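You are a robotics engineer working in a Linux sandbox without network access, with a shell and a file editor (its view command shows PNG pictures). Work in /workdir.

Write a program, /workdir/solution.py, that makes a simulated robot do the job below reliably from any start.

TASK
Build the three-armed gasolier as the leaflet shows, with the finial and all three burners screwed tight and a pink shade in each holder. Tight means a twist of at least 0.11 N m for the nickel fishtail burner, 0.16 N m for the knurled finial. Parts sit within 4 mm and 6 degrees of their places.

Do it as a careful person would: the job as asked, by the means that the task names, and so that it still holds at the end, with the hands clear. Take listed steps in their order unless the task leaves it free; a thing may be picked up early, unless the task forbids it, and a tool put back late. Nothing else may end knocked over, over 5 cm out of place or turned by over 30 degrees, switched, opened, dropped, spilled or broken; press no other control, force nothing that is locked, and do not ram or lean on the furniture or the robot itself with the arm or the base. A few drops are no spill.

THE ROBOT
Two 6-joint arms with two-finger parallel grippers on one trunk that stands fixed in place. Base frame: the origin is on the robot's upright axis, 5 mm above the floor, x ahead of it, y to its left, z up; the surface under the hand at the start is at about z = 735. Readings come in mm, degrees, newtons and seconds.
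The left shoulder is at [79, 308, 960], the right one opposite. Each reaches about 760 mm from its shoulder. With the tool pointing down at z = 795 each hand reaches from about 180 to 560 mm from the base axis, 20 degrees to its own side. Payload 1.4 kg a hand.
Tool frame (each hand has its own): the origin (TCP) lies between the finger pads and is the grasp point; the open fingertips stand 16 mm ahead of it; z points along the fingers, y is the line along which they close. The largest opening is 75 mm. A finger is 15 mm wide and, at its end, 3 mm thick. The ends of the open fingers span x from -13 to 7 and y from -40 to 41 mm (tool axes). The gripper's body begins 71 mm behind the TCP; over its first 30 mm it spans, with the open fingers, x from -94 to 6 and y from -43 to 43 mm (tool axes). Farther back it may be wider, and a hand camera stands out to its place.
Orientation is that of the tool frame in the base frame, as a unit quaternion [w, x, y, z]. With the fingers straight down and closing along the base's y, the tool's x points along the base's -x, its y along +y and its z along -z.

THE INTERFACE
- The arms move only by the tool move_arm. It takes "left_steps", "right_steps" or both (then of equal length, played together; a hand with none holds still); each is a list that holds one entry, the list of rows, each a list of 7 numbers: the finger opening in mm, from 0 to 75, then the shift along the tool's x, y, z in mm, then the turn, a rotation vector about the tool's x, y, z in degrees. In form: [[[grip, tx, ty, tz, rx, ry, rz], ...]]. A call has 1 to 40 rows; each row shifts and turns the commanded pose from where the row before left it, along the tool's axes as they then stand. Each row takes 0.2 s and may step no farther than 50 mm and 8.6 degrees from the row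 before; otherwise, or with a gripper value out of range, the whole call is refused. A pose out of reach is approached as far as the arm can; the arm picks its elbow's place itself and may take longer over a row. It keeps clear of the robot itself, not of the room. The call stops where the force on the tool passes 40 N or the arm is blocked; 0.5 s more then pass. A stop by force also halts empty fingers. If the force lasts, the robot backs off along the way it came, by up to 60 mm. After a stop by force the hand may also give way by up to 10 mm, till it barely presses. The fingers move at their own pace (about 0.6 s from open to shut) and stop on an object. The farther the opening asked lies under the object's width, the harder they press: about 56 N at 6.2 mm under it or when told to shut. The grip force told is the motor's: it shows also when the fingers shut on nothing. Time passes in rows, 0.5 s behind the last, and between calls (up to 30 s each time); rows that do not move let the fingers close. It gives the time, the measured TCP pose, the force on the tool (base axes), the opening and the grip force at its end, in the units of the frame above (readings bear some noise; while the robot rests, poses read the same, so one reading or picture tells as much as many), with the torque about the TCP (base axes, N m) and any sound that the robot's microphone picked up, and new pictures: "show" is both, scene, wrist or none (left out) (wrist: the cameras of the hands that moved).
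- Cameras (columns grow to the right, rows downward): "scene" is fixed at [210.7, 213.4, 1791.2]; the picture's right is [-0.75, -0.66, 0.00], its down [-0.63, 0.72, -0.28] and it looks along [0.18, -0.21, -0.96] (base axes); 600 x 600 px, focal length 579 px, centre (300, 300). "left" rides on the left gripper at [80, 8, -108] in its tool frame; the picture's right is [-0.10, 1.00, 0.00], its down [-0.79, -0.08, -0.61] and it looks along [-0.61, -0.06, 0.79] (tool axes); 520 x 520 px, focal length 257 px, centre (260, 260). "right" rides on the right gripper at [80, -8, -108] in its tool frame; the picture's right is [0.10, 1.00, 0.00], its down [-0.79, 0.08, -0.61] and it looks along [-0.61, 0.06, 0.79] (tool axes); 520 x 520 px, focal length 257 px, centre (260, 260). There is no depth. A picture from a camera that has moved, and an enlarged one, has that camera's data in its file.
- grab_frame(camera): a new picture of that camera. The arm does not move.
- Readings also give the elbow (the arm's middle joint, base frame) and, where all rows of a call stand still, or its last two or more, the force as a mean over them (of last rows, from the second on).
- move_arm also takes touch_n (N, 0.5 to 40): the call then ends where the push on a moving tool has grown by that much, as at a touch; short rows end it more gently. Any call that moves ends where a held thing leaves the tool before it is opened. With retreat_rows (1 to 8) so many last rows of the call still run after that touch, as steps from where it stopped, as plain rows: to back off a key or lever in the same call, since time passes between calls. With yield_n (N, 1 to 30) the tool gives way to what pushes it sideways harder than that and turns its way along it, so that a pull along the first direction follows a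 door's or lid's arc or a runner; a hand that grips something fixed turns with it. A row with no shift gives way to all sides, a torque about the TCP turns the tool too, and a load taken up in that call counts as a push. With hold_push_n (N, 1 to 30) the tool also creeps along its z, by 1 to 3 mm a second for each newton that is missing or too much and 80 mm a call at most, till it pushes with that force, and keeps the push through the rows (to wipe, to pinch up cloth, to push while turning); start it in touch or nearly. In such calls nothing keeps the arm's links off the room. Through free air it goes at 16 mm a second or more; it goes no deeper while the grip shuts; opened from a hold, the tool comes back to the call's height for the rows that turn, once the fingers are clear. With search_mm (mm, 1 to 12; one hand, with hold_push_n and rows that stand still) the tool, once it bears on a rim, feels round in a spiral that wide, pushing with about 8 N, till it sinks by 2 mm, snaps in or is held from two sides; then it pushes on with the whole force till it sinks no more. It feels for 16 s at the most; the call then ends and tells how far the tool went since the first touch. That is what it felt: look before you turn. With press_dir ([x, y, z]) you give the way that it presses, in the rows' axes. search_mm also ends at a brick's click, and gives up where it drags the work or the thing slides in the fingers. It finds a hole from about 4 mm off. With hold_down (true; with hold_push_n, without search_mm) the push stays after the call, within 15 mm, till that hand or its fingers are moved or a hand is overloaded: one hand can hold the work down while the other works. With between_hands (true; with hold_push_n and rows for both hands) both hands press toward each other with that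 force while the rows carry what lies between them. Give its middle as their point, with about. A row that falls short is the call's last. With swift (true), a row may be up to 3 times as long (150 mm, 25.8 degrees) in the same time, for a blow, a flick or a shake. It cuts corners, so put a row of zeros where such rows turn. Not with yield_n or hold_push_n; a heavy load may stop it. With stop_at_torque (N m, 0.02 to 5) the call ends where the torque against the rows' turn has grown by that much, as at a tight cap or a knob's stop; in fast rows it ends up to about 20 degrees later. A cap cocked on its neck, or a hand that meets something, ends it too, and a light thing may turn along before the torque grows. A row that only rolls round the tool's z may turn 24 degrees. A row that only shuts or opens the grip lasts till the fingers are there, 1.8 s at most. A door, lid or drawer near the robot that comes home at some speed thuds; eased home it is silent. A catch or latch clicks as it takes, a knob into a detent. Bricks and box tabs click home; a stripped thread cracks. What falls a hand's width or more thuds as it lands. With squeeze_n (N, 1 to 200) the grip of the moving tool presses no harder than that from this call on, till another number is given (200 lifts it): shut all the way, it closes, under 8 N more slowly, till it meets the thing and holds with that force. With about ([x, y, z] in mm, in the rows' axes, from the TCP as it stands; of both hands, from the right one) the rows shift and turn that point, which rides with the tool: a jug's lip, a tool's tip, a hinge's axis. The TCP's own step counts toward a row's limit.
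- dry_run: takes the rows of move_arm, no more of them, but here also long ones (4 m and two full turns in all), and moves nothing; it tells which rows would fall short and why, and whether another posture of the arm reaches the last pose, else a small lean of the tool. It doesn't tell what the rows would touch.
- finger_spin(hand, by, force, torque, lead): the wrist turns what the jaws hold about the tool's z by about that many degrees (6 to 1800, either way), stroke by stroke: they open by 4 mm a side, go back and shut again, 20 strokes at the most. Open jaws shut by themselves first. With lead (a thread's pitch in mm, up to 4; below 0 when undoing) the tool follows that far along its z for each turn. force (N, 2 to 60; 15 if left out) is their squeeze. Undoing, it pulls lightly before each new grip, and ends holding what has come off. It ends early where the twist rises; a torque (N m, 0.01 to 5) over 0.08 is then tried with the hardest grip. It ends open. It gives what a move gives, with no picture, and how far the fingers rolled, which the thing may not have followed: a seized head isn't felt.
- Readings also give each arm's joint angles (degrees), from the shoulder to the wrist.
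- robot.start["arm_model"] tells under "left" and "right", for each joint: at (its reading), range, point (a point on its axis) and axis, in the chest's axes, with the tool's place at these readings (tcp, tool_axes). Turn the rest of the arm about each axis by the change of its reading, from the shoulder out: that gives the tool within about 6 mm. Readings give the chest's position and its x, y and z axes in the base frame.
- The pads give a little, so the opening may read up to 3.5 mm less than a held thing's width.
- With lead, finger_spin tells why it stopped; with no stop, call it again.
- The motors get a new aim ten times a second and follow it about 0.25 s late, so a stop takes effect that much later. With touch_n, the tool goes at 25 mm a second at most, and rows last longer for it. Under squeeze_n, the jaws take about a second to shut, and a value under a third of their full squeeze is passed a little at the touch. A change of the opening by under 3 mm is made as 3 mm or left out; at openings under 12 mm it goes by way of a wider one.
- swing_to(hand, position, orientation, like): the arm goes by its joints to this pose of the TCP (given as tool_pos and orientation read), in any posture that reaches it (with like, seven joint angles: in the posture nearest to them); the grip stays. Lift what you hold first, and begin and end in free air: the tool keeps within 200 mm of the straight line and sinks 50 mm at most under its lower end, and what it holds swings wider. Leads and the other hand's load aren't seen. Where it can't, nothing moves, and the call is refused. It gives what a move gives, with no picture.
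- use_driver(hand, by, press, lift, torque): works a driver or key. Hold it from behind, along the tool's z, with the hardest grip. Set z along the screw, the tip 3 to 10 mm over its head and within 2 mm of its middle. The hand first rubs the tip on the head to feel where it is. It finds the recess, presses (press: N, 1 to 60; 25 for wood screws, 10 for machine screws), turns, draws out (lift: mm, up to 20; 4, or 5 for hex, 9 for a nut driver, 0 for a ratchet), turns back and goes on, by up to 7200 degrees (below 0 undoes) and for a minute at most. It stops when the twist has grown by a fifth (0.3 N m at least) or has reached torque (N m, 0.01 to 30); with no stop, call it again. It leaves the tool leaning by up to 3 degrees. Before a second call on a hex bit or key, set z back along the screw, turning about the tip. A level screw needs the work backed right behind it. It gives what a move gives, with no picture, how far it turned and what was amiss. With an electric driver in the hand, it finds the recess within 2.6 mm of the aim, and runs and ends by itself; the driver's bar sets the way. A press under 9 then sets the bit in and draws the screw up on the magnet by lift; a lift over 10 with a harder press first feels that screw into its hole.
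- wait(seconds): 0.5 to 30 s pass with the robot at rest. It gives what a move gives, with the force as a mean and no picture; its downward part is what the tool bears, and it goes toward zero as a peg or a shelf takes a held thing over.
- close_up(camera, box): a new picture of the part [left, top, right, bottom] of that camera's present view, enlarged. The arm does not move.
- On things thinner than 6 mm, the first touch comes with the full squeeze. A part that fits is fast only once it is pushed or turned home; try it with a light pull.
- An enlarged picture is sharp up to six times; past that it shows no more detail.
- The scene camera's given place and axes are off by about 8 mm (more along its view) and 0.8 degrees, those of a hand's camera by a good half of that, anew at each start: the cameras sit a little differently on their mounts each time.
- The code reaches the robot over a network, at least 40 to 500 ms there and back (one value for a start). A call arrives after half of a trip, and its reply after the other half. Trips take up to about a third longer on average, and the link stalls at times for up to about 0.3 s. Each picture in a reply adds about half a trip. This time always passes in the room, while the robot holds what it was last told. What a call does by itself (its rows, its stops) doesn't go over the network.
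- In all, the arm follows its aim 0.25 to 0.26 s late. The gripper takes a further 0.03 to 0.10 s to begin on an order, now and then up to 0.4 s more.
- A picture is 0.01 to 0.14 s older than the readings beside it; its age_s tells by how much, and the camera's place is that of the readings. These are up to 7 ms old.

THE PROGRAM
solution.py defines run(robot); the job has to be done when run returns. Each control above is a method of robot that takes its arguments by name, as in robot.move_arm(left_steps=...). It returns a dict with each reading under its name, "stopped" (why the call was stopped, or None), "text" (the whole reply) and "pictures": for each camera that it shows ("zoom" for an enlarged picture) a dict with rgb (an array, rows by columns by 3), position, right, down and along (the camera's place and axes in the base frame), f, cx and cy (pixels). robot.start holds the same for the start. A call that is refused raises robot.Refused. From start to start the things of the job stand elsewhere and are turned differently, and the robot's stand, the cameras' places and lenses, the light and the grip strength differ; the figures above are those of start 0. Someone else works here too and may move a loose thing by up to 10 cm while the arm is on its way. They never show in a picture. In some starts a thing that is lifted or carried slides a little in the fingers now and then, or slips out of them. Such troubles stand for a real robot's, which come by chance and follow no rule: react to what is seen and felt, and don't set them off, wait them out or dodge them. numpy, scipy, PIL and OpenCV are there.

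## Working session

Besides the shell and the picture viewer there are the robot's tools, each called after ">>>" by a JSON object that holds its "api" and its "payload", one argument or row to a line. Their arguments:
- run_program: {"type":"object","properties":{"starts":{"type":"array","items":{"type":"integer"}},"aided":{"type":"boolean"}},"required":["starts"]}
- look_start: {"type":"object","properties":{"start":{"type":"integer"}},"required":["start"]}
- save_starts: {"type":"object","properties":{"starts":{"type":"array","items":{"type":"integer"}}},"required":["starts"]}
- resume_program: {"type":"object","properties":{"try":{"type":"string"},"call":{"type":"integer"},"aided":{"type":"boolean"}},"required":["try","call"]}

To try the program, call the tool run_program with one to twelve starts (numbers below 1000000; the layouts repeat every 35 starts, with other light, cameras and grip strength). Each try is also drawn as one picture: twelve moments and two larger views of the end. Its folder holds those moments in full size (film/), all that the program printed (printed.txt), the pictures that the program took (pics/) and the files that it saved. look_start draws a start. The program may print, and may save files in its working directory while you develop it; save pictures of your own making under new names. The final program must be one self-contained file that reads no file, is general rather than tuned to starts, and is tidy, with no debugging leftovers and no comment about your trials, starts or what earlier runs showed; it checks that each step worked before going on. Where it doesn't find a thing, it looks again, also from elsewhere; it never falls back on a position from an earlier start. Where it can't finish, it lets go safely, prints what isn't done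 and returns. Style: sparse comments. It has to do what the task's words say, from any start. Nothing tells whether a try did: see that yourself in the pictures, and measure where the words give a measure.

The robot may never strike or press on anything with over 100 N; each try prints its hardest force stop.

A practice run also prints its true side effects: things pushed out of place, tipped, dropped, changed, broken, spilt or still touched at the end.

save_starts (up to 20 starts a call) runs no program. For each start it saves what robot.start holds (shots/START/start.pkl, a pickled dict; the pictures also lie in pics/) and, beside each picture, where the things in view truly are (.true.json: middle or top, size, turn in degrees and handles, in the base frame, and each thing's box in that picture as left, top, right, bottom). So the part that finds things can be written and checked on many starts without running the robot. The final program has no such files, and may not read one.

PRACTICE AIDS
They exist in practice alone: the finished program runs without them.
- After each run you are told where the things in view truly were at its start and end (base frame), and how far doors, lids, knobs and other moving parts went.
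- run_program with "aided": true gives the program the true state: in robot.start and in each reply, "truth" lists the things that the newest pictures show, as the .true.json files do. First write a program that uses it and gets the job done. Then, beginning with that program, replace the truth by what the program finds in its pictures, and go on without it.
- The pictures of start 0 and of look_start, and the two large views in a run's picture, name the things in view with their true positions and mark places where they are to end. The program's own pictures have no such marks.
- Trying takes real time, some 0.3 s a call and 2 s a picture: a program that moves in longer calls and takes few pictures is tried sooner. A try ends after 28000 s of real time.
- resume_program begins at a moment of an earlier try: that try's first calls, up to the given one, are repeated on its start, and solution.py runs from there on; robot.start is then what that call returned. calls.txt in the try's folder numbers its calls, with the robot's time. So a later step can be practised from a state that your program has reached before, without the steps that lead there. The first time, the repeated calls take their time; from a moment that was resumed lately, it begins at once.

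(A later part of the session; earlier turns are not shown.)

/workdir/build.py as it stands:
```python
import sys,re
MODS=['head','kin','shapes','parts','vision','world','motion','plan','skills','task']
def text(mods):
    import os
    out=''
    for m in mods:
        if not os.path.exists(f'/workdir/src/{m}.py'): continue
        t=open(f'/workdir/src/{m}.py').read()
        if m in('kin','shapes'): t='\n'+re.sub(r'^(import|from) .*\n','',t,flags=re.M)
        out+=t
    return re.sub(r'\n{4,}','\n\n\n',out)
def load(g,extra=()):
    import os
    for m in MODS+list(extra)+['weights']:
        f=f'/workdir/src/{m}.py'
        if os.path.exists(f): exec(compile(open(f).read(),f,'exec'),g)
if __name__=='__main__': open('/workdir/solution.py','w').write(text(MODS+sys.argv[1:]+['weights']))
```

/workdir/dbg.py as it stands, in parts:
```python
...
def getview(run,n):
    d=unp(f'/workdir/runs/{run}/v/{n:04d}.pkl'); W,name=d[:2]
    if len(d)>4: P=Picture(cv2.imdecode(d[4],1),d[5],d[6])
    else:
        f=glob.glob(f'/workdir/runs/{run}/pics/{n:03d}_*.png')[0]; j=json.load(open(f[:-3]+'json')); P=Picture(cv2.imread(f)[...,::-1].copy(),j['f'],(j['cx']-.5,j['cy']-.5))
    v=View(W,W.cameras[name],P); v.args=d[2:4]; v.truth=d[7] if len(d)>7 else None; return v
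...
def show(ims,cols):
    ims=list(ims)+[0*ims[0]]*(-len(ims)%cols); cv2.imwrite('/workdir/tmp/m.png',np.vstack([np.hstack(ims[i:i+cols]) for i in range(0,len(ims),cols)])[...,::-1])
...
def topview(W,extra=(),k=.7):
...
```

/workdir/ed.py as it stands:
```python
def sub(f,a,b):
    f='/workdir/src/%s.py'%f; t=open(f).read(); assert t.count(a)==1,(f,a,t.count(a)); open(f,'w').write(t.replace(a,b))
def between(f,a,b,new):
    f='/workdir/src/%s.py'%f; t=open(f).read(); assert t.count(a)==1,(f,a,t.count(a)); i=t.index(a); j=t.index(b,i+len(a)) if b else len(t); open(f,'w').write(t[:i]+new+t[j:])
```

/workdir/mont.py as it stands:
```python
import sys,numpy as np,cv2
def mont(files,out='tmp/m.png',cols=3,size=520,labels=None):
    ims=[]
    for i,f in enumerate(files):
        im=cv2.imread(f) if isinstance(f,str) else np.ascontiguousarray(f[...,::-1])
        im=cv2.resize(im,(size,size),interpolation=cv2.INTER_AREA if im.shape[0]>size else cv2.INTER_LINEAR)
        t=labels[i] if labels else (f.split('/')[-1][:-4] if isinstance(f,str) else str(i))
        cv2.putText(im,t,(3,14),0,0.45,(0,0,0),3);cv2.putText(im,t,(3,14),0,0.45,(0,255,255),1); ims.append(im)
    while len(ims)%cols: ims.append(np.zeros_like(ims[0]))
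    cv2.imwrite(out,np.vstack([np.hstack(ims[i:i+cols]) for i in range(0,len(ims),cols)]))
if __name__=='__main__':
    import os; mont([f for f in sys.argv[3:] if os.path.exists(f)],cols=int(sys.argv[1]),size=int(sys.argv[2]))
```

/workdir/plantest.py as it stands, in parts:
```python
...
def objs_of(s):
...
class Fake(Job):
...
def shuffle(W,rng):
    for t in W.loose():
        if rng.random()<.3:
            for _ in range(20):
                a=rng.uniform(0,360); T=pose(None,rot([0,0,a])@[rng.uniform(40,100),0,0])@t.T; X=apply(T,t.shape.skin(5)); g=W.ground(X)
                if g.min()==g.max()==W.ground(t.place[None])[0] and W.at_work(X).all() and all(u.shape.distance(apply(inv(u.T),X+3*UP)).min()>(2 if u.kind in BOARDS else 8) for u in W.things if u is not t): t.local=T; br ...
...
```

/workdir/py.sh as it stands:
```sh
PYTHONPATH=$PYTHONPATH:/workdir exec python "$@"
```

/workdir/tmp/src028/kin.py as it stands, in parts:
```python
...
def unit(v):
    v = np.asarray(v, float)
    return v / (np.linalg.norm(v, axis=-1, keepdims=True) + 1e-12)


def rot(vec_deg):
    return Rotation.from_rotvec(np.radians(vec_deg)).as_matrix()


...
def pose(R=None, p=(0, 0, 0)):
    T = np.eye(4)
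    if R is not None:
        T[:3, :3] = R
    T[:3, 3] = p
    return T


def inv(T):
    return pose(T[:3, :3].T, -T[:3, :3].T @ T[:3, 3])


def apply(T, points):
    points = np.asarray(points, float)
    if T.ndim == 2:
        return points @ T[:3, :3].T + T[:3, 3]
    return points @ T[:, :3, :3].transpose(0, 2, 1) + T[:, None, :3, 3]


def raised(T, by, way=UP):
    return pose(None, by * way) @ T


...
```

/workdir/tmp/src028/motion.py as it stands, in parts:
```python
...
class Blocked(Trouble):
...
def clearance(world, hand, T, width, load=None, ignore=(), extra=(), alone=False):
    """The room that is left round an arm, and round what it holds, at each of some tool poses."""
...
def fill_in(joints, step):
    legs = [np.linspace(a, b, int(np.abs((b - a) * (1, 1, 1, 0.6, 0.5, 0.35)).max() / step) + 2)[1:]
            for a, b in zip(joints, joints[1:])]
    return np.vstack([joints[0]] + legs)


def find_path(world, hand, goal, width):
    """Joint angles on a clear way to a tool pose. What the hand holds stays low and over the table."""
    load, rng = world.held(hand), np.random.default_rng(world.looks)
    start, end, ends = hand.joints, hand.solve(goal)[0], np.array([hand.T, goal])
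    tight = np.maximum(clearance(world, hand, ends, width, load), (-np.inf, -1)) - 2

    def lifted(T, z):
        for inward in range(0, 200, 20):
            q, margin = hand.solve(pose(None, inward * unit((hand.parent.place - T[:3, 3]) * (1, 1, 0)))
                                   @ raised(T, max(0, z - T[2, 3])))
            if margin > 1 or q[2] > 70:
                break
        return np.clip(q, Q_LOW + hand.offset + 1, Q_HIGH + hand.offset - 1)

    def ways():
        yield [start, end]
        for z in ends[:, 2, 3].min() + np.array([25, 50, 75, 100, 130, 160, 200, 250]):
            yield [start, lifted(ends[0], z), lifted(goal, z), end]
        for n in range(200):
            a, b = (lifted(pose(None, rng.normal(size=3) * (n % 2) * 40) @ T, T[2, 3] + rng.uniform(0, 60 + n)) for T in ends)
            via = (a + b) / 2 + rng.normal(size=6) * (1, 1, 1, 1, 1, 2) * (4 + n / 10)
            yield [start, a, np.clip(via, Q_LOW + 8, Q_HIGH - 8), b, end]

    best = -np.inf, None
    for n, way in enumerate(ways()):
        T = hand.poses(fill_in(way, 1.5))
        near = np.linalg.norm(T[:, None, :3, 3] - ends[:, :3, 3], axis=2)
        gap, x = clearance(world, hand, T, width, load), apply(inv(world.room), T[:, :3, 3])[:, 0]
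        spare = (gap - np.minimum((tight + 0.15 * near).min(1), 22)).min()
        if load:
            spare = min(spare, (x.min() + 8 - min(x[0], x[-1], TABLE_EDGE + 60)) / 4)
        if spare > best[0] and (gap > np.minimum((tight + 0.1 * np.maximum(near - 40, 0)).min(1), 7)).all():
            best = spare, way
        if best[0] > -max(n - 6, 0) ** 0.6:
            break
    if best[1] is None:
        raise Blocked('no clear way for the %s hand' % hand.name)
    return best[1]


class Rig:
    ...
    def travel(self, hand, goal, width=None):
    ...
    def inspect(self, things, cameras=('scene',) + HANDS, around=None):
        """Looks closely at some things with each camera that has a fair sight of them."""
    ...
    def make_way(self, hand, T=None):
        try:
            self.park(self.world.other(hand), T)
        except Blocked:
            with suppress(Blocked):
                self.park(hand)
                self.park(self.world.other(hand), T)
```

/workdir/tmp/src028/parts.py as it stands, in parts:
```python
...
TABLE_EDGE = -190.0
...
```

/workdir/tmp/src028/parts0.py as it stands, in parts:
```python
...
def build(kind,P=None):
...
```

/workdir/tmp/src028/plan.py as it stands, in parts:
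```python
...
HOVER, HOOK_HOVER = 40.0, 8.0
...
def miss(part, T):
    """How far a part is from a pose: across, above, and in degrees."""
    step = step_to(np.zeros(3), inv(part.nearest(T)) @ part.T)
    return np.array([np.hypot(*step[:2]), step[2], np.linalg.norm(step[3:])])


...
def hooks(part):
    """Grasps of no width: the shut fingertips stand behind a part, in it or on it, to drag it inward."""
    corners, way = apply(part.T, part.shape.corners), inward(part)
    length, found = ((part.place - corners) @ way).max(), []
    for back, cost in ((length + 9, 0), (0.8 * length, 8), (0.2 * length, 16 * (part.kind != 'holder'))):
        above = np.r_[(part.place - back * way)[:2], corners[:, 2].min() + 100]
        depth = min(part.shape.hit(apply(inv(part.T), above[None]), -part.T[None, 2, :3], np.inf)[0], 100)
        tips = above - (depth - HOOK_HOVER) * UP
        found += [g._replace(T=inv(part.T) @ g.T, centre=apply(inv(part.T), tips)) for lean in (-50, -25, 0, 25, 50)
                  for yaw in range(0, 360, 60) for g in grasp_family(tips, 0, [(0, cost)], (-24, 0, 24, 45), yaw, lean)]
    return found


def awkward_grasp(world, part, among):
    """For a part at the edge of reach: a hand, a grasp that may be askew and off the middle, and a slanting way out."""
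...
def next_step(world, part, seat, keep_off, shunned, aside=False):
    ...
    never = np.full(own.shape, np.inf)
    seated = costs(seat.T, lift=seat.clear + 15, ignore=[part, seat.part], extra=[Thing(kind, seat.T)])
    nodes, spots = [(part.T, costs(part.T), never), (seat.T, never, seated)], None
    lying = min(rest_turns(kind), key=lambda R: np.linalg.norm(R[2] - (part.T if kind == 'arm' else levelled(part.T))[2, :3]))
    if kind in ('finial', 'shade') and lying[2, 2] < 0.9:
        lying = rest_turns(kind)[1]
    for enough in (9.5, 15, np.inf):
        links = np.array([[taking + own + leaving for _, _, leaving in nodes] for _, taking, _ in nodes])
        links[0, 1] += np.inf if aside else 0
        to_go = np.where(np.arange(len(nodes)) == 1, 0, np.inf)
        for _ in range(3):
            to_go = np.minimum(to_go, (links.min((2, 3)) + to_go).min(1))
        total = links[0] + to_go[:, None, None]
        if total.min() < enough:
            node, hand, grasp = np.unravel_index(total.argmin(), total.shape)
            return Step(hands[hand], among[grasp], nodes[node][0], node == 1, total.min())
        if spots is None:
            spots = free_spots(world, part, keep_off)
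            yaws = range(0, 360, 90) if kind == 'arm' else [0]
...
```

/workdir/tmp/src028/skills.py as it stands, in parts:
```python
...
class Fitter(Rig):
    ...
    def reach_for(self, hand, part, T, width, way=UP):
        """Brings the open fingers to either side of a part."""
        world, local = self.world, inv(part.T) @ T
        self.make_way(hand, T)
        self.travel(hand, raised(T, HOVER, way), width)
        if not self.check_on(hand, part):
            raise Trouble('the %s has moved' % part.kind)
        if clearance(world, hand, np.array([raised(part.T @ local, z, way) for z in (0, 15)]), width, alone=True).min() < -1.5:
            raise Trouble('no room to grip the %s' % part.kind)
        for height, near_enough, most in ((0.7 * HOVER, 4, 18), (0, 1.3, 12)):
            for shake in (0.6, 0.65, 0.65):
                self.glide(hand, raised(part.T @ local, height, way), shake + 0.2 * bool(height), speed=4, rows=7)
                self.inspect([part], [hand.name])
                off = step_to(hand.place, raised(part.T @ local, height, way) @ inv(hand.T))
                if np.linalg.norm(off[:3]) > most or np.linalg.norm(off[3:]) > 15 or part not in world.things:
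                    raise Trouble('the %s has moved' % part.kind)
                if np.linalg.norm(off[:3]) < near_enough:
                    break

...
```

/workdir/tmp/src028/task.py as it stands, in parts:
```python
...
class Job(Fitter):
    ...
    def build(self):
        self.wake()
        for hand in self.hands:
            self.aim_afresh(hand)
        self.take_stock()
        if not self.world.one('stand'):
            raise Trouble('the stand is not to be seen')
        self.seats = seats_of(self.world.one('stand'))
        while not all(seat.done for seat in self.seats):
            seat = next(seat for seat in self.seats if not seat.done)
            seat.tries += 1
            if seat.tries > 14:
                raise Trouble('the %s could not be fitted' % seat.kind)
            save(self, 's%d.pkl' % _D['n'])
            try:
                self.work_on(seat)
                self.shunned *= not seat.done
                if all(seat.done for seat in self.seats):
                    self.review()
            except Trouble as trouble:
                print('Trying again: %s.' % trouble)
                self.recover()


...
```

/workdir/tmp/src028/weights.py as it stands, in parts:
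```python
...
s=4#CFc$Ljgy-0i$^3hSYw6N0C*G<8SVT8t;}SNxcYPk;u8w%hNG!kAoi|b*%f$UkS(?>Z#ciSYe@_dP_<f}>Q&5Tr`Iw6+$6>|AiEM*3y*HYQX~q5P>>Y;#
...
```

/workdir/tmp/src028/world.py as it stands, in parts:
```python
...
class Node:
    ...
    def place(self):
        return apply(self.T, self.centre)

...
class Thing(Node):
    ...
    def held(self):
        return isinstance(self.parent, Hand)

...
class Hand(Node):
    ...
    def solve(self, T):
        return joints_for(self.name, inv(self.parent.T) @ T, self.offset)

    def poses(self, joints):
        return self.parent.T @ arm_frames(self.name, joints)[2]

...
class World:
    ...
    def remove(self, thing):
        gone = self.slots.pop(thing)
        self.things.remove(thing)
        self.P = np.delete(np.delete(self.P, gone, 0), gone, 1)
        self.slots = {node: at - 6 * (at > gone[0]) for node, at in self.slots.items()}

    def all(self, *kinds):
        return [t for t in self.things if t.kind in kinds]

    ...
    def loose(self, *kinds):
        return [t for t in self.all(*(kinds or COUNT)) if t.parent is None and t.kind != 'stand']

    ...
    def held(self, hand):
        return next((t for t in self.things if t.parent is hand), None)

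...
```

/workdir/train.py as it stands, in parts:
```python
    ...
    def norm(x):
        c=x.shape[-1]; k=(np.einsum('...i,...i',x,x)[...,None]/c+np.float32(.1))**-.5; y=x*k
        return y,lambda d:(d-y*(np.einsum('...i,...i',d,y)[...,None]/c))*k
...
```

```bash
cd /workdir && cat > tmp/a.py <<'EOF'
from ed import *
sub('skills','''        world, local = self.world, inv(part.T) @ T
        self.make_way(hand, T)
        self.travel(hand, raised(T, HOVER, way), width)
''','''        world, local = self.world, inv(part.T) @ T
        hover = HOVER + 14 * (part.kind == 'shade' and hand.solve(raised(T, HOVER + 14, way))[1] > 0)
        self.make_way(hand, T)
        self.travel(hand, raised(T, hover, way), width)
''')
sub('skills','((0.7 * HOVER, 4, 18), (0, 1.3, 12))','((hover - 12, 4, 18), (0, 1.3, 12))')
sub('motion','''    def ways():
        yield [start, end]
        for z in ends[:, 2, 3].min() + np.array([25, 50, 75, 100, 130, 160, 200, 250]):
            yield [start, lifted(ends[0], z), lifted(goal, z), end]
''','''    def sidestep():
        T = np.array([[raised(raised(ends[0], mm, way), z) for mm, z in ((12, 0), (25, 0), (50, 0), (50, 30), (50, 60))]
                      for way in unit(np.column_stack([rng.normal(size=(40, 2)), rng.uniform(0, 1.5, 40)]))])
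        gaps = clearance(world, hand, T.reshape(-1, 4, 4), width, load).reshape(T.shape[:2])
        return T[np.minimum(gaps, 15).sum(1).argmax(), 2]

    def ways():
        heights = ends[:, 2, 3].min() + np.array([25, 50, 75, 100, 130, 160, 200, 250])
        yield [start, end]
        yield from ([start, lifted(ends[0], z), lifted(goal, z), end] for z in heights)
        aside = sidestep()
        yield from ([start, lifted(aside, 0), lifted(aside, z), lifted(goal, z), end] for z in heights)
''')
sub('plan','''        links[0, 1] += np.inf if aside else 0
''','''        links[0, 1] += np.inf if aside else 0
        links[0, 2:][[(miss(part, at) < (30, 30, 25)).all() for at, _, _ in nodes[2:]]] = np.inf
''')
sub('task','seat.tries > 14','seat.tries > 20')
EOF
sh py.sh tmp/a.py; cat > tmp/a.py <<'EOF'
from dbg import *
import dbg
dbg.log=lambda *a:None
print(np.zeros((3,2,4))[0,2:][[]].shape)
for n,hn,goal in ((109,'left',(318.6,218.1,910.5)),(176,'right',(363.3,-252.8,838.3))):
    v=getview('028_start227',n); W=v.world; h=W.hands[hn]; load=W.held(h)
    G=pose(rot([0,0,40 if n==109 else -50])@h.T[:3,:3],goal); t=time.time()
    way=find_path(W,h,G,h.width); print(h.poses(np.array(way))[:,:3,3],time.time()-t, clearance(W,h,h.poses(fill_in(way,3)),h.width,load).round())
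EOF
sh py.sh tmp/a.py
```

```text
(0, 4)Traceback (most recent call last):
  File "/workdir/tmp/a.py", line 8, in <module>
    way=find_path(W,h,G,h.width); print(h.poses(np.array(way))[:,:3,3],time.time()-t, clearance(W,h,h.poses(fill_in(way,3)),h.width,load).round())
  File "/workdir/src/motion.py", line 108, in find_path
    raise Blocked('no clear way for the %s hand' % hand.name)
dbg.Blocked: no clear way for the left hand
```

```bash
cd /workdir && cat > tmp/a.py <<'EOF'
from dbg import *
import dbg
dbg.log=lambda *a:None
oc=dbg.clearance
cnt=[0]
def cl(W,h,T,*a,**k):
    r=oc(W,h,T,*a,**k); cnt[0]+=1
    if cnt[0] in (16,18): print(T[::3,:3,3].round()[:8].tolist(),r.round())
    return r
dbg.clearance=cl
for n,hn,goal in ((109,'left',(318.6,218.1,910.5)),(176,'right',(363.3,-252.8,838.3))):
    v=getview('028_start227',n); W=v.world; h=W.hands[hn]; load=W.held(h); cnt[0]=0
    G=pose(rot([0,0,40 if n==109 else -50])@h.T[:3,:3],goal); t=time.time()
    print(h.solve(G),oc(W,h,G[None],h.width,load))
    try: way=find_path(W,h,G,h.width); print(h.poses(np.array(way))[:,:3,3],time.time()-t, oc(W,h,h.poses(fill_in(way,3)),h.width,load).round())
    except Blocked: print('blocked')
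EOF
sh py.sh tmp/a.py
```

```text
(array([  4.29,  -7.  , 129.71,  51.18,  81.93, 106.09]), np.float64(11.722993283380806)) [40.]
[[234.0, 389.0, 833.0], [252.0, 390.0, 838.0], [271.0, 391.0, 842.0], [284.0, 391.0, 854.0], [288.0, 393.0, 880.0], [288.0, 394.0, 907.0], [287.0, 393.0, 935.0], [283.0, 390.0, 963.0]] [ -8.  -9. -11. -11.  -5.   1.   7.  11.   5.  10.  18.  17.  16.  24.  25.  25.  25.  24.  24.  26.  26.  33.  36.  36.  36.  36.  37.  37.  39.  40.  40.  40.  40.  40.  40.  40.  40.  40.  40.
  40.  40.  40.  40.  40.  40.  40.  40.  40.  40.  40.  40.  40.  40.  40.]
[[234.0, 389.0, 833.0], [252.0, 390.0, 838.0], [271.0, 391.0, 842.0], [286.0, 392.0, 852.0], [293.0, 396.0, 874.0], [298.0, 400.0, 896.0], [301.0, 402.0, 919.0], [303.0, 403.0, 943.0]] [ -8.  -9. -11. -11.  -5.   1.   7.  11.   5.   8.  15.  15.  14.  17.  25.  33.  37.  38.  39.  40.  40.  40.  40.  40.  40.  40.  40.  40.  40.  40.  40.  40.  40.  40.  40.  40.  40.  40.  40.
  40.  40.  40.  40.  40.  40.  40.  40.  40.  40.  40.  40.  40.  40.  40.  40.  40.  40.  40.  40.  40.  40.  40.  40.  40.  40.  40.  40.  40.  40.  40.  40.  40.  40.  40.  40.  40.]
blocked
(array([  2.72,  -0.52, 147.88,  -3.14,  71.54, -29.08]), np.float64(27.23415423430541)) [17.06]
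[[258.0, 282.0, 793.0], [268.0, 286.0, 799.0], [277.0, 288.0, 804.0], [286.0, 290.0, 809.0], [295.0, 291.0, 815.0], [300.0, 290.0, 833.0], [298.0, 283.0, 879.0], [293.0, 272.0, 923.0]] [ 9.  8. 10.  9.  8.  6.  6.  8.  9.  9.  9. 10. 11. 12. 13. 22. 29. 28. 27. 25. 24. 25. 30. 38. 38. 35. 32. 29. 26. 28. 31. 33. 36. 38. 40. 40. 40. 40. 40. 40. 40. 40. 40. 40. 40. 40. 40. 40. 40.
 40. 40. 40. 40. 40. 40. 40. 40. 40. 40. 40. 40. 40. 40. 40. 40. 40. 40. 40. 40. 40. 40. 40. 40. 40. 40. 40. 40. 40. 40. 40. 40. 40. 40. 40. 40. 40. 40. 40. 40. 40. 40. 40. 40. 40. 40. 40. 40. 40.
 37. 29. 25. 20. 17.]
[[258.0, 282.0, 793.0], [268.0, 286.0, 799.0], [277.0, 288.0, 804.0], [286.0, 290.0, 809.0], [295.0, 291.0, 815.0], [300.0, 289.0, 831.0], [297.0, 282.0, 867.0], [293.0, 272.0, 903.0]] [ 9.  8. 10.  9.  8.  6.  6.  8.  9.  9.  9. 10. 11. 12. 13. 20. 25. 27. 26. 25. 24. 22. 21. 27. 36. 34. 31. 33. 36. 40. 40. 40. 40. 40. 40. 40. 40. 40. 40. 40. 40. 40. 40. 40. 40. 40. 40. 40. 40.
 40. 40. 40. 40. 40. 40. 40. 40. 40. 40. 40. 40. 40. 40. 40. 40. 40. 40. 40. 40. 40. 40. 40. 40. 40. 40. 40. 40. 40. 40. 40. 40. 40. 40. 40. 40. 40. 40. 40. 40. 40. 40. 40. 40. 40. 40. 40. 40. 40.
 38. 32. 27. 21. 17.]
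blocked
```

```bash
cd /workdir && cat > tmp/b.py <<'EOF'
from ed import *
sub('motion','''(-np.inf, -1)) - 2

''','''(-np.inf, -1)) - 2
    least = np.minimum(tight * np.where(tight < 0, (1.3, 1), 1), 3.5)

''')
sub('motion','np.minimum((tight + 0.1 * np.maximum(near - 40, 0))','np.minimum((least + 0.1 * np.maximum(near - 40, 0))')
sub('motion','rng.uniform(0, 1.5, 40)','rng.uniform(0, 1.2, 40) ** 2')
EOF
sh py.sh tmp/b.py; sed -i 's/if cnt\[0\] in (16,18)/if 0/' tmp/a.py; sh py.sh tmp/a.py; rm -f tmp/blk/*; (timeout 560 python plantest.py $(seq 0 2 34) > tmp/p0.txt 2>&1 & timeout 560 python plantest.py $(seq 1 2 33) > tmp/p1.txt 2>&1; wait); cat tmp/p0.txt tmp/p1.txt
```

```text
(array([  4.29,  -7.  , 129.71,  51.18,  81.93, 106.09]), np.float64(11.722993283380806)) [40.]
[[234.4  388.54 833.15]
 [284.36 390.13 834.37]
 [284.36 390.13 858.15]
 [318.6  218.1  910.5 ]
 [318.6  218.1  910.5 ]] 0.09645819664001465 [-8. -8. -4.  8.  4.  3. 14. 19. 31. 35. 39. 40. 40. 40. 40. 40. 40. 40. 40. 40. 40.]
(array([  2.72,  -0.52, 147.88,  -3.14,  71.54, -29.08]), np.float64(27.23415423430541)) [17.06]
[[ 258.41  282.09  793.35]
 [ 300.25  286.11  820.43]
 [ 292.54  267.66  893.35]
 [ 363.3  -252.8   893.35]
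 [ 363.3  -252.8   838.3 ]] 0.34024500846862793 [ 9.  9.  6.  6.  6.  7.  9. 19. 26. 24. 22. 33. 28. 32. 38. 32. 37. 32. 37. 40. 40. 40. 40. 40. 40. 40. 40. 40. 40. 40. 40. 40. 40. 40. 40. 40. 40. 40. 40. 40. 40. 40. 40. 40. 31. 22. 17.]
0 ok n22 t38 
2 ok n16 t12 
4 ok n17 t14 
6 ok n16 t12 
8 ok n17 t17 
10 ok n18 t30 
12 ok n17 t15 
14 ok n20 t22 
16 ok n17 t15 
18 ok n17 t14 
20 ok n16 t12 
22 ok n17 t19 
24 ok n16 t17 
26 ok n17 t15 
28 ok n17 t11 
30 ok n16 t10 
32 ok n17 t17 
34 ok n18 t12 
1 ok n20 t21 
3 ok n18 t40 
5 ok n17 t14 
7 ok n16 t14 
9 ok n18 t16 
11 ok n22 t27 
13 ok n17 t18 
15 ok n16 t71 
17 ok n14 t7 
19 ok n18 t16 
21 ok n18 t14 
23 ok n17 t11 
25 ok n17 t22 
27 ok n16 t11 
29 ok n16 t14 
31 ok n19 t20  1x no room to leave the arm.
33 ok n15 t9 
```

```bash
cd /workdir && (MOVE=1 timeout 575 python plantest.py $(seq 0 2 34) > tmp/p0.txt 2>&1 & MOVE=1 timeout 575 python plantest.py $(seq 1 2 33) > tmp/p1.txt 2>&1; wait); cat tmp/p0.txt tmp/p1.txt | cut -c1-200
```

```text
0 ok n22 t31 
2 ok n16 t14 
4 ok n17 t11 
6 ok n17 t10 
8 ok n18 t16  1x no clear way for the left hand.
10 ok n18 t29 
12 ok n22 t24 
14 ok n21 t27 
16 ok n17 t14 
18 ok n17 t26 
20 ok n16 t15 
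22 ok n17 t18 
24 ok n16 t17 
26 ok n16 t16 
28 ok n17 t11 
30 ok n16 t11 
32 ok n18 t21 
34 ok n17 t18 
1 ok n19 t18 
3 ok n17 t31 
5 ok n17 t13 
7 ok n17 t17 
9 ok n18 t15 
11 ok n19 t52 
13 ok n17 t17 
15 ok n16 t114 
17 ok n14 t8 
19 ok n18 t14  1x no room to leave the arm.
21 ok n18 t14 
23 ok n17 t11 
25 ok n17 t23 
27 ok n16 t10 
29 ok n18 t17 
31 ok n19 t21 
33 ok n15 t9 
```

```bash
cd /workdir && (MOVE=2 timeout 575 python plantest.py $(seq 0 2 34) > tmp/p0.txt 2>&1 & MOVE=2 timeout 575 python plantest.py $(seq 1 2 33) > tmp/p1.txt 2>&1; wait); cat tmp/p0.txt tmp/p1.txt | grep -vE "ok n[0-9]+ t[0-9]+ $" | cut -c1-200; cat tmp/p0.txt tmp/p1.txt | wc -l; python build.py dev full; rm -rf tmp/src029; cp -r src tmp/src029; df -h /workdir | tail -1; du -sh runs
```

```text
8 ok n18 t18  1x no clear way for the left hand.
3 ok n19 t41  1x no room to leave the arm. 1x no room to leave the finial.
25
/dev/vda        252G   16G   66G  20% /
13G	runs
```

```bash
cd /workdir && tail -n 3 tmp/p0.txt tmp/p1.txt
```

```text
==> tmp/p0.txt <==
30 ok n17 t14 
32 ok n17 t17 
34 ok n17 t11 

==> tmp/p1.txt <==
9 ok n19 t15 
11 ok n19 t28 
13 ok n17 t16 
```

```bash
cd /workdir && cat > tmp/a.py <<'EOF'
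from plantest import *
import plantest
g=Fake(objs_of(15)); shuffle(g.world,np.random.default_rng(15+200))
for t in g.world.loose(): print(t.kind,t.place.round(),end='; ')
t0=time.time()
for n in ('move','fetch','unblock','drag','move_stand'):
    def f(s,*a,_f=getattr(Fake,n),_n=n,**k):
        r=_f(s,*a,**k); print('%.0f'%(time.time()-t0),_n,getattr(a[0],'kind',''),getattr(a[0],'place',np.zeros(1)).round(),r,flush=True)
        if time.time()-t0>150: show([topview(s.world)],1); sys.exit()
        return r
    setattr(Fake,n,f)
g.build()
EOF
(MOVE=2 timeout 400 python plantest.py $(seq 17 2 33) > tmp/p1.txt 2>&1 & sh py.sh tmp/a.py; wait); cat tmp/p1.txt
```

```text
arm [202. 303. 758.]; holder [145. -87. 747.]; shade [ 226. -184.  776.]; arm [342. 238. 764.]; holder [ 246. -297.  750.]; shade [260. 121. 767.]; arm [552. 365. 764.]; holder [ 328. -444.  749.]; shade [ 525. -277.  767.]; cover [439. 256. 749.]; burner [182. 101. 742.]; burner [ 285. -237.  761.]; burner [268. -87. 744.]; finial [354. 357. 754.]; 4 unblock holder [145. -87. 747.] False
16 fetch holder [145. -87. 747.] False
18 move burner [ 326. -136.  751.] None
18 unblock holder [145. -87. 747.] True
22 unblock holder [145. -87. 747.] False
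34 fetch holder [145. -87. 747.] False
36 move shade [287. 305. 776.] None
36 unblock holder [145. -87. 747.] True
39 unblock holder [145. -87. 747.] False
40 unblock holder [145. -87. 747.] False
59 fetch holder [145. -87. 747.] False
63 unblock burner [182. 101. 742.] False
77 fetch burner [182. 101. 742.] False
78 move shade [ 407. -159.  776.] None
78 unblock burner [182. 101. 742.] True
81 unblock holder [145. -87. 747.] False
93 fetch holder [145. -87. 747.] False
94 unblock holder [145. -87. 747.] False
113 fetch holder [145. -87. 747.] False
116 unblock burner [182. 101. 742.] False
132 fetch burner [262. 114. 742.] True
135 unblock holder [145. -87. 747.] False
148 fetch holder [145. -87. 747.] False
149 unblock holder [145. -87. 747.] False
168 fetch holder [145. -87. 747.] False
17 ok n14 t7 
19 ok n20 t18  1x no room to leave the arm.
21 ok n20 t17 
23 ok n18 t12 
25 ok n17 t27 
27 ok n17 t14 
29 ok n15 t13 
31 ok n19 t21 
33 ok n14 t24 
```

```bash
cd /workdir && cat > tmp/a.py <<'EOF'
from plantest import *
import plantest,dbg,inspect
dbg.log=lambda *a:print([(round(f),x.round(1)) for f,x in a[1]])
g=Fake(objs_of(15)); shuffle(g.world,np.random.default_rng(15+200))
W=g.world; p=min(W.all('holder'),key=lambda t:t.place[0]); print(W.room, TABLE_EDGE, apply(inv(W.room),p.place))
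for t in W.loose():
    if t is not p and np.linalg.norm(t.place-p.place)<200: W.remove(t)
src=inspect.getsource(dbg.hooks)
for x in (145,165,185):
  p.local[0,3]=x
  for leans in ('(-50, -25, 0, 25, 50)','(-70, -48, -24, 0, 24, 48, 70)'):
    exec(src.replace('(-50, -25, 0, 25, 50)',leans),dbg.__dict__); print(x,leans,end=' ')
    r=dbg.awkward_grasp(W,p,dbg.hooks(p))
EOF
sh py.sh tmp/a.py
```

```text
[[  0.99   0.13   0.   341.29]
 [ -0.13   0.99   0.    51.5 ]
 [  0.    -0.     1.   732.49]
 [  0.     0.     0.     1.  ]] -190.0 [-176.63 -162.7    14.51]
145 (-50, -25, 0, 25, 50) [(50, array([ 0.4, -0.8,  0.2, -1. , -0.6,  0.4,  0.5, -0.2])), (49, array([ 0.9, -0.1, -0.4, -0.6,  0.4, -0.5,  0.8, -0.7]))]
145 (-70, -48, -24, 0, 24, 48, 70) [(50, array([ 0.5, -0.9,  0.9, -0.5,  0.3, -0.4,  0.7, -0.3])), (51, array([ 0.8, -0.1, -0.5, -0.2, -1. ,  0.1,  0.7, -0.4]))]
165 (-50, -25, 0, 25, 50) [(3, array([ 0.5,  0. , -0.1, -0.5,  0. ,  0.2,  0.3,  0.3])), (2, array([ 0.4, -0. , -0.1,  0.3,  0.4, -1. ,  0.3, -0. ]))]
165 (-70, -48, -24, 0, 24, 48, 70) [(3, array([ 0.5, -0.3,  0. , -0.6,  0.1, -0.7,  0.3,  0.2])), (2, array([ 0.5, -0.1, -0. ,  0.1,  0.3, -0. ,  0.3,  0. ]))]
185 (-50, -25, 0, 25, 50) [(1, array([ 0.4,  0. , -0.4, -0.8, -0.1,  0.1,  0.1, -0. ])), (0, array([ 0.6, -0. ,  0.2, -0.7,  0.1, -0.2,  0.1, -0. ]))]
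185 (-70, -48, -24, 0, 24, 48, 70) [(0, array([ 0.6, -0. ,  0.3,  1. , -0. , -0.7,  0.1, -0. ])), (0, array([ 0.6,  0. ,  0.2, -0.8,  0.1, -0. ,  0.1,  0. ]))]
```

>>> {"api": "run_program", "payload": {
  "starts": [263,265,266,267,268,273,274,275],
  "aided": true
}}

```text
start 263: the program ran to its end; ended at 2008 s after 1024 calls; force stops 0; side effects: none; picture: runs/029_start263/film.png
truly, at the start (base frame, mm): gasolier stand middle [535.0, 167.0, 802.0], turned -106.0 degrees; scroll arm middle [366.0, 469.0, 770.0], turned -93.0 degrees; pierced glass holder middle [413.0, -273.0, 751.0], turned 93.0 degrees; pink tulip shade middle [611.0, -241.0, 770.0], turned 172.0 degrees; scroll arm middle [351.0, 345.0, 767.0], turned 115.0 degrees; pierced glass holder middle [367.0, 163.0, 743.0], turned -167.0 degrees; pink tulip shade middle [559.0, -60.0, 779.0], turned 106.0 degrees; scroll arm middle [490.0, 306.0, 766.0], turned 134.0 degrees; pierced glass holder middle [511.0, -244.0, 752.0], turned -62.0 degrees; pink tulip shade middle [411.0, -48.0, 779.0], turned -85.0 degrees; bronze hub cover middle [666.0, 456.0, 742.0], turned -32.0 degrees; nickel fishtail burner middle [263.0, -17.0, 745.0], turned 177.0 degrees; nickel fishtail burner middle [416.0, -133.0, 763.0], turned -85.0 degrees; nickel fishtail burner middle [330.0, -143.0, 754.0], turned -8.0 degrees; knurled finial middle [409.0, 433.0, 757.0], turned 25.0 degrees; gasolier glass parts board middle [431.0, -132.0, 740.0], turned -85.0 degrees
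truly, at the end (base frame, mm): gasolier stand middle [395.0, 190.0, 802.0], turned -95.0 degrees; scroll arm middle [346.0, 139.0, 831.0], turned -128.0 degrees; pierced glass holder middle [322.0, 107.0, 853.0], turned -136.0 degrees; pink tulip shade middle [321.0, 107.0, 882.0], turned -132.0 degrees; scroll arm middle [357.0, 249.0, 830.0], turned 115.0 degrees; pierced glass holder middle [489.0, 179.0, 852.0], turned -82.0 degrees; pink tulip shade middle [340.0, 286.0, 881.0], turned -162.0 degrees; scroll arm middle [449.0, 183.0, 830.0], turned -7.0 degrees; pierced glass holder middle [339.0, 286.0, 852.0], turned -44.0 degrees; pink tulip shade middle [490.0, 178.0, 881.0], turned -28.0 degrees; bronze hub cover middle [385.0, 190.0, 850.0], turned -155.0 degrees; nickel fishtail burner middle [340.0, 286.0, 866.0], turned -136.0 degrees; knurled finial middle [385.0, 190.0, 874.0], turned 33.0 degrees; gasolier glass parts board middle [431.0, -132.0, 740.0], turned -85.0 degrees; gasolier arm parts board middle [460.0, 459.0, 749.0], turned -93.0 degrees; table lamp foot middle [773.0, -377.0, 786.0], turned -83.0 degrees
Trying again: the holder has moved.
Trying again: stopped in row 6 (left hand): the held thing left the tool; the commanded pose is now the measured one.
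The gasolier is built.

start 265: the program ran to its end; ended at 1961 s after 950 calls; force stops 0; side effects: none; picture: runs/029_start265/film.png
truly, at the start (base frame, mm): gasolier stand middle [476.0, 111.0, 799.0], turned -89.0 degrees; scroll arm middle [430.0, 526.0, 763.0], turned -112.0 degrees; pierced glass holder middle [553.0, -1.0, 739.0], turned -101.0 degrees; pink tulip shade middle [480.0, -384.0, 766.0], turned -102.0 degrees; scroll arm middle [331.0, 101.0, 757.0], turned -43.0 degrees; pierced glass holder middle [323.0, -234.0, 749.0], turned 120.0 degrees; pink tulip shade middle [688.0, -214.0, 766.0], turned -131.0 degrees; scroll arm middle [293.0, 284.0, 763.0], turned 39.0 degrees; pierced glass holder middle [391.0, -386.0, 739.0], turned 40.0 degrees; pink tulip shade middle [460.0, -274.0, 775.0], turned 168.0 degrees; bronze hub cover middle [472.0, 281.0, 748.0], turned 28.0 degrees; nickel fishtail burner middle [472.0, 200.0, 741.0], turned 152.0 degrees; nickel fishtail burner middle [406.0, -175.0, 760.0], turned -89.0 degrees; nickel fishtail burner middle [380.0, -20.0, 742.0], turned -66.0 degrees; knurled finial middle [474.0, 415.0, 753.0], turned -96.0 degrees; gasolier arm parts board middle [411.0, 395.0, 746.0], turned -89.0 degrees
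truly, at the end (base frame, mm): gasolier stand middle [352.0, 139.0, 799.0], turned -90.0 degrees; scroll arm middle [307.0, 84.0, 827.0], turned -123.0 degrees; pierced glass holder middle [448.0, 138.0, 847.0], turned -62.0 degrees; pink tulip shade middle [284.0, 49.0, 878.0], turned 144.0 degrees; scroll arm middle [309.0, 194.0, 827.0], turned 121.0 degrees; pierced glass holder middle [285.0, 49.0, 849.0], turned 93.0 degrees; pink tulip shade middle [288.0, 231.0, 877.0], turned -66.0 degrees; scroll arm middle [407.0, 138.0, 826.0], turned -1.0 degrees; pierced glass holder middle [288.0, 230.0, 848.0], turned 82.0 degrees; pink tulip shade middle [449.0, 138.0, 877.0], turned 140.0 degrees; bronze hub cover middle [341.0, 139.0, 847.0], turned -125.0 degrees; nickel fishtail burner middle [448.0, 138.0, 861.0], turned -156.0 degrees; nickel fishtail burner middle [285.0, 50.0, 863.0], turned 125.0 degrees; nickel fishtail burner middle [288.0, 230.0, 862.0], turned 102.0 degrees; knurled finial middle [342.0, 139.0, 871.0], turned 66.0 degrees; gasolier glass parts board middle [421.0, -175.0, 737.0], turned -89.0 degrees
Trying again: the arm is not where it was.
Trying again: no room to grip the burner.
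Trying again: the burner has moved.
The gasolier is built.

start 266: the program ran to its end; ended at 2182 s after 1132 calls; force stops 0; side effects: none; picture: runs/029_start266/film.png
truly, at the start (base frame, mm): gasolier stand middle [470.0, 187.0, 814.0], turned -86.0 degrees; scroll arm middle [293.0, 463.0, 781.0], turned -86.0 degrees; pierced glass holder middle [581.0, 8.0, 760.0], turned 176.0 degrees; pink tulip shade middle [410.0, -23.0, 790.0], turned -111.0 degrees; scroll arm middle [532.0, 518.0, 778.0], turned -94.0 degrees; pierced glass holder middle [295.0, 55.0, 754.0], turned -53.0 degrees; pink tulip shade middle [271.0, 170.0, 781.0], turned 97.0 degrees; scroll arm middle [415.0, 308.0, 777.0], turned 98.0 degrees; pierced glass holder middle [411.0, -245.0, 762.0], turned 102.0 degrees; pink tulip shade middle [526.0, -212.0, 790.0], turned -134.0 degrees; bronze hub cover middle [514.0, 337.0, 762.0], turned 40.0 degrees; nickel fishtail burner middle [607.0, -178.0, 756.0], turned 42.0 degrees; nickel fishtail burner middle [418.0, -103.0, 774.0], turned -86.0 degrees; nickel fishtail burner middle [461.0, 91.0, 756.0], turned -156.0 degrees; knurled finial middle [280.0, 248.0, 759.0], turned 127.0 degrees; gasolier arm parts board middle [388.0, 466.0, 760.0], turned -86.0 degrees
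truly, at the end (base frame, mm): gasolier stand middle [434.0, 174.0, 814.0], turned -59.0 degrees; scroll arm middle [481.0, 202.0, 842.0], turned 31.0 degrees; pierced glass holder middle [516.0, 223.0, 864.0], turned -177.0 degrees; pink tulip shade middle [517.0, 223.0, 893.0], turned -48.0 degrees; scroll arm middle [426.0, 104.0, 841.0], turned -90.0 degrees; pierced glass holder middle [334.0, 222.0, 863.0], turned -35.0 degrees; pink tulip shade middle [334.0, 222.0, 892.0], turned -61.0 degrees; scroll arm middle [369.0, 201.0, 841.0], turned 150.0 degrees; pierced glass holder middle [426.0, 63.0, 863.0], turned -144.0 degrees; pink tulip shade middle [426.0, 63.0, 892.0], turned 44.0 degrees; bronze hub cover middle [425.0, 169.0, 862.0], turned 15.0 degrees; nickel fishtail burner middle [516.0, 223.0, 878.0], turned -130.0 degrees; knurled finial middle [426.0, 169.0, 886.0], turned 42.0 degrees; gasolier arm parts board middle [388.0, 466.0, 760.0], turned -85.0 degrees; lantern plinth middle [546.0, 694.0, 815.0], turned -86.0 degrees; gasolier glass parts board middle [433.0, -102.0, 751.0], turned -85.0 degrees
Trying again: the arm is not where it was.
Trying again: the burner has moved.
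Trying again: the burner has moved.
The gasolier is built.

start 267: the program ran to its end; ended at 2096 s after 1038 calls; force stops 0; side effects: none; picture: runs/029_start267/film.png
truly, at the start (base frame, mm): gasolier stand middle [408.0, 61.0, 802.0], turned -74.0 degrees; scroll arm middle [206.0, 461.0, 766.0], turned 56.0 degrees; pierced glass holder middle [599.0, -196.0, 743.0], turned 153.0 degrees; pink tulip shade middle [271.0, -418.0, 769.0], turned 78.0 degrees; scroll arm middle [219.0, 165.0, 760.0], turned -117.0 degrees; pierced glass holder middle [463.0, -400.0, 743.0], turned -153.0 degrees; pink tulip shade middle [456.0, -167.0, 778.0], turned 102.0 degrees; scroll arm middle [361.0, 171.0, 760.0], turned 173.0 degrees; pierced glass holder middle [247.0, -16.0, 743.0], turned -73.0 degrees; pink tulip shade middle [351.0, -286.0, 778.0], turned 25.0 degrees; bronze hub cover middle [589.0, 434.0, 742.0], turned -172.0 degrees; nickel fishtail burner middle [202.0, -385.0, 745.0], turned 83.0 degrees; nickel fishtail burner middle [318.0, -205.0, 763.0], turned -91.0 degrees; nickel fishtail burner middle [369.0, -131.0, 754.0], turned -41.0 degrees; knurled finial middle [278.0, 279.0, 756.0], turned 89.0 degrees; gasolier arm parts board middle [343.0, 365.0, 749.0], turned -91.0 degrees
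truly, at the end (base frame, mm): gasolier stand middle [397.0, 41.0, 802.0], turned -49.0 degrees; scroll arm middle [400.0, -29.0, 830.0], turned -81.0 degrees; pierced glass holder middle [291.0, 74.0, 852.0], turned 5.0 degrees; pink tulip shade middle [291.0, 75.0, 882.0], turned -90.0 degrees; scroll arm middle [329.0, 58.0, 830.0], turned 158.0 degrees; pierced glass holder middle [406.0, -69.0, 851.0], turned -171.0 degrees; pink tulip shade middle [471.0, 102.0, 881.0], turned 148.0 degrees; scroll arm middle [439.0, 76.0, 830.0], turned 40.0 degrees; pierced glass holder middle [470.0, 102.0, 851.0], turned -119.0 degrees; pink tulip shade middle [405.0, -69.0, 881.0], turned -138.0 degrees; bronze hub cover middle [389.0, 35.0, 850.0], turned 166.0 degrees; nickel fishtail burner middle [470.0, 102.0, 865.0], turned 149.0 degrees; knurled finial middle [389.0, 35.0, 874.0], turned 130.0 degrees; gasolier arm parts board middle [343.0, 365.0, 749.0], turned -91.0 degrees; gasolier glass parts board middle [333.0, -205.0, 740.0], turned -91.0 degrees; lantern plinth middle [521.0, 577.0, 804.0], turned -91.0 degrees
Trying again: the holder has moved.
Trying again: stopped in row 4 (left hand): the held thing left the tool; the commanded pose is now the measured one.
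Trying again: no room to grip the cover.
Trying again: the holder has moved.
Trying again: stopped in row 11 (right hand): the held thing left the tool; the commanded pose is now the measured one.
The gasolier is built.

start 268: the program ran to its end; ended at 2339 s after 1098 calls; force stops 0; side effects: none; picture: runs/029_start268/film.png
truly, at the start (base frame, mm): gasolier stand middle [426.0, 184.0, 808.0], turned -94.0 degrees; scroll arm middle [248.0, 474.0, 776.0], turned -92.0 degrees; pierced glass holder middle [209.0, 274.0, 749.0], turned 167.0 degrees; pink tulip shade middle [280.0, 129.0, 775.0], turned -99.0 degrees; scroll arm middle [286.0, 591.0, 773.0], turned -122.0 degrees; pierced glass holder middle [448.0, 51.0, 754.0], turned 101.0 degrees; pink tulip shade middle [404.0, -264.0, 775.0], turned -73.0 degrees; scroll arm middle [317.0, 351.0, 773.0], turned 93.0 degrees; pierced glass holder middle [277.0, -309.0, 749.0], turned -131.0 degrees; pink tulip shade middle [334.0, 21.0, 785.0], turned 137.0 degrees; bronze hub cover middle [477.0, 340.0, 758.0], turned 170.0 degrees; nickel fishtail burner middle [514.0, -144.0, 751.0], turned -3.0 degrees; nickel fishtail burner middle [317.0, -100.0, 769.0], turned -91.0 degrees; nickel fishtail burner middle [271.0, -192.0, 760.0], turned 82.0 degrees; knurled finial middle [384.0, 479.0, 763.0], turned 78.0 degrees; gasolier arm parts board middle [343.0, 466.0, 755.0], turned -92.0 degrees
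truly, at the end (base frame, mm): gasolier stand middle [347.0, 203.0, 808.0], turned -111.0 degrees; scroll arm middle [398.0, 183.0, 836.0], turned -22.0 degrees; pierced glass holder middle [323.0, 311.0, 858.0], turned -173.0 degrees; pink tulip shade middle [323.0, 312.0, 887.0], turned 3.0 degrees; scroll arm middle [286.0, 167.0, 837.0], turned -143.0 degrees; pierced glass holder middle [435.0, 167.0, 858.0], turned -136.0 degrees; pink tulip shade middle [255.0, 142.0, 888.0], turned 4.0 degrees; scroll arm middle [328.0, 271.0, 836.0], turned 98.0 degrees; pierced glass holder middle [255.0, 142.0, 859.0], turned -108.0 degrees; pink tulip shade middle [436.0, 166.0, 887.0], turned 141.0 degrees; bronze hub cover middle [338.0, 207.0, 856.0], turned 149.0 degrees; nickel fishtail burner middle [323.0, 311.0, 872.0], turned -120.0 degrees; knurled finial middle [337.0, 207.0, 880.0], turned -177.0 degrees; gasolier arm parts board middle [343.0, 466.0, 755.0], turned -92.0 degrees; gasolier glass parts board middle [332.0, -100.0, 746.0], turned -91.0 degrees; lantern plinth middle [525.0, 676.0, 810.0], turned -92.0 degrees
Trying again: the stand has moved.
Trying again: no clear way for the left hand.
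Trying again: no clear way for the left hand.
Trying again: no clear way for the left hand.
Trying again: no room to grip the holder.
Trying again: the holder has moved.
Trying again: stopped in row 5 (left hand): the held thing left the tool; the commanded pose is now the measured one.
The gasolier is built.

start 273: the program ran to its end; ended at 1947 s after 1030 calls; force stops 0; side effects: none; picture: runs/029_start273/film.png
truly, at the start (base frame, mm): gasolier stand middle [429.0, 122.0, 799.0], turned -95.0 degrees; scroll arm middle [362.0, 548.0, 763.0], turned -32.0 degrees; pierced glass holder middle [313.0, -48.0, 749.0], turned -25.0 degrees; pink tulip shade middle [413.0, 24.0, 760.0], turned -121.0 degrees; scroll arm middle [348.0, 423.0, 767.0], turned -89.0 degrees; pierced glass holder middle [440.0, -286.0, 749.0], turned 114.0 degrees; pink tulip shade middle [302.0, 93.0, 766.0], turned -87.0 degrees; scroll arm middle [670.0, 510.0, 757.0], turned -172.0 degrees; pierced glass holder middle [258.0, -192.0, 749.0], turned -115.0 degrees; pink tulip shade middle [596.0, -239.0, 760.0], turned -88.0 degrees; bronze hub cover middle [522.0, 410.0, 748.0], turned -159.0 degrees; nickel fishtail burner middle [246.0, 9.0, 741.0], turned -149.0 degrees; nickel fishtail burner middle [364.0, -170.0, 760.0], turned -89.0 degrees; nickel fishtail burner middle [560.0, -101.0, 741.0], turned 11.0 degrees; knurled finial middle [296.0, 299.0, 753.0], turned 105.0 degrees; gasolier glass parts board middle [379.0, -169.0, 737.0], turned -89.0 degrees
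truly, at the end (base frame, mm): gasolier stand middle [436.0, 205.0, 799.0], turned -46.0 degrees; scroll arm middle [367.0, 217.0, 827.0], turned 163.0 degrees; pierced glass holder middle [505.0, 271.0, 848.0], turned -143.0 degrees; pink tulip shade middle [328.0, 229.0, 877.0], turned 83.0 degrees; scroll arm middle [476.0, 243.0, 827.0], turned 43.0 degrees; pierced glass holder middle [448.0, 95.0, 849.0], turned -152.0 degrees; pink tulip shade middle [506.0, 271.0, 877.0], turned -86.0 degrees; scroll arm middle [441.0, 135.0, 827.0], turned -80.0 degrees; pierced glass holder middle [328.0, 229.0, 848.0], turned -2.0 degrees; pink tulip shade middle [449.0, 95.0, 878.0], turned -68.0 degrees; bronze hub cover middle [429.0, 199.0, 847.0], turned -128.0 degrees; knurled finial middle [429.0, 198.0, 871.0], turned 158.0 degrees; gasolier arm parts board middle [373.0, 418.0, 746.0], turned -89.0 degrees; gasolier glass parts board middle [379.0, -169.0, 737.0], turned -89.0 degrees; lantern plinth middle [544.0, 637.0, 800.0], turned -89.0 degrees
The gasolier is built.

start 274: the program ran to its end; ended at 2222 s after 1053 calls; force stops 0; side effects: none; picture: runs/029_start274/film.png
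truly, at the start (base frame, mm): gasolier stand middle [464.0, 148.0, 803.0], turned -115.0 degrees; scroll arm middle [363.0, 580.0, 767.0], turned -83.0 degrees; pierced glass holder middle [251.0, -267.0, 748.0], turned 5.0 degrees; pink tulip shade middle [343.0, -328.0, 765.0], turned -29.0 degrees; scroll arm middle [284.0, 310.0, 767.0], turned 126.0 degrees; pierced glass holder middle [450.0, -33.0, 753.0], turned -41.0 degrees; pink tulip shade middle [614.0, -147.0, 770.0], turned 125.0 degrees; scroll arm middle [686.0, 427.0, 761.0], turned 58.0 degrees; pierced glass holder middle [274.0, 149.0, 744.0], turned 157.0 degrees; pink tulip shade middle [462.0, -145.0, 779.0], turned 103.0 degrees; bronze hub cover middle [399.0, 330.0, 752.0], turned 60.0 degrees; nickel fishtail burner middle [560.0, -37.0, 745.0], turned 14.0 degrees; nickel fishtail burner middle [367.0, -119.0, 764.0], turned -94.0 degrees; nickel fishtail burner middle [273.0, -201.0, 755.0], turned -76.0 degrees; knurled finial middle [593.0, 399.0, 745.0], turned 13.0 degrees; gasolier glass parts board middle [382.0, -120.0, 741.0], turned -94.0 degrees
truly, at the end (base frame, mm): gasolier stand middle [415.0, 152.0, 803.0], turned -159.0 degrees; scroll arm middle [348.0, 172.0, 831.0], turned 170.0 degrees; pierced glass holder middle [308.0, 180.0, 852.0], turned -123.0 degrees; pink tulip shade middle [308.0, 181.0, 882.0], turned 126.0 degrees; scroll arm middle [433.0, 100.0, 831.0], turned -72.0 degrees; pierced glass holder middle [446.0, 61.0, 853.0], turned -28.0 degrees; pink tulip shade middle [481.0, 240.0, 883.0], turned 96.0 degrees; scroll arm middle [454.0, 210.0, 832.0], turned 48.0 degrees; pierced glass holder middle [482.0, 240.0, 853.0], turned -44.0 degrees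; pink tulip shade middle [445.0, 61.0, 882.0], turned -17.0 degrees; bronze hub cover middle [411.0, 161.0, 851.0], turned 38.0 degrees; nickel fishtail burner middle [482.0, 240.0, 867.0], turned 93.0 degrees; nickel fishtail burner middle [308.0, 180.0, 866.0], turned -114.0 degrees; knurled finial middle [412.0, 161.0, 875.0], turned 141.0 degrees; gasolier arm parts board middle [420.0, 449.0, 750.0], turned -94.0 degrees; gasolier glass parts board middle [382.0, -120.0, 741.0], turned -94.0 degrees
The gasolier is built.

start 275: the program ran to its end; ended at 2278 s after 1094 calls; force stops 0; side effects: none; picture: runs/029_start275/film.png
truly, at the start (base frame, mm): gasolier stand middle [515.0, 65.0, 815.0], turned -92.0 degrees; scroll arm middle [335.0, 372.0, 779.0], turned -14.0 degrees; pierced glass holder middle [285.0, -124.0, 765.0], turned 12.0 degrees; pink tulip shade middle [457.0, -444.0, 776.0], turned -172.0 degrees; scroll arm middle [606.0, 367.0, 779.0], turned -106.0 degrees; pierced glass holder middle [349.0, -7.0, 756.0], turned 138.0 degrees; pink tulip shade middle [406.0, -43.0, 777.0], turned 16.0 degrees; scroll arm middle [704.0, 358.0, 773.0], turned 51.0 degrees; pierced glass holder middle [331.0, -274.0, 765.0], turned 160.0 degrees; pink tulip shade middle [687.0, -221.0, 782.0], turned 97.0 degrees; bronze hub cover middle [505.0, 178.0, 755.0], turned -100.0 degrees; nickel fishtail burner middle [387.0, 56.0, 757.0], turned 156.0 degrees; nickel fishtail burner middle [410.0, -233.0, 776.0], turned -82.0 degrees; nickel fishtail burner middle [566.0, -424.0, 758.0], turned -109.0 degrees; knurled finial middle [452.0, 457.0, 769.0], turned -66.0 degrees; gasolier glass parts board middle [425.0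, -231.0, 753.0], turned -82.0 degrees
truly, at the end (base frame, mm): gasolier stand middle [385.0, 141.0, 815.0], turned -99.0 degrees; scroll arm middle [439.0, 133.0, 843.0], turned -9.0 degrees; pierced glass holder middle [335.0, 240.0, 865.0], turned 63.0 degrees; pink tulip shade middle [309.0, 60.0, 893.0], turned 11.0 degrees; scroll arm middle [351.0, 202.0, 843.0], turned 112.0 degrees; pierced glass holder middle [479.0, 127.0, 864.0], turned 144.0 degrees; pink tulip shade middle [480.0, 126.0, 893.0], turned -171.0 degrees; scroll arm middle [335.0, 92.0, 842.0], turned -129.0 degrees; pierced glass holder middle [309.0, 60.0, 863.0], turned -13.0 degrees; pink tulip shade middle [335.0, 240.0, 894.0], turned 129.0 degrees; bronze hub cover middle [375.0, 143.0, 863.0], turned 66.0 degrees; nickel fishtail burner middle [480.0, 126.0, 878.0], turned -106.0 degrees; nickel fishtail burner middle [335.0, 240.0, 879.0], turned -100.0 degrees; nickel fishtail burner middle [309.0, 59.0, 877.0], turned 177.0 degrees; knurled finial middle [375.0, 142.0, 887.0], turned 18.0 degrees; gasolier glass parts board middle [425.0, -231.0, 753.0], turned -82.0 degrees
Trying again: no room to leave the arm.
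Trying again: out of reach.
The gasolier is built.
```

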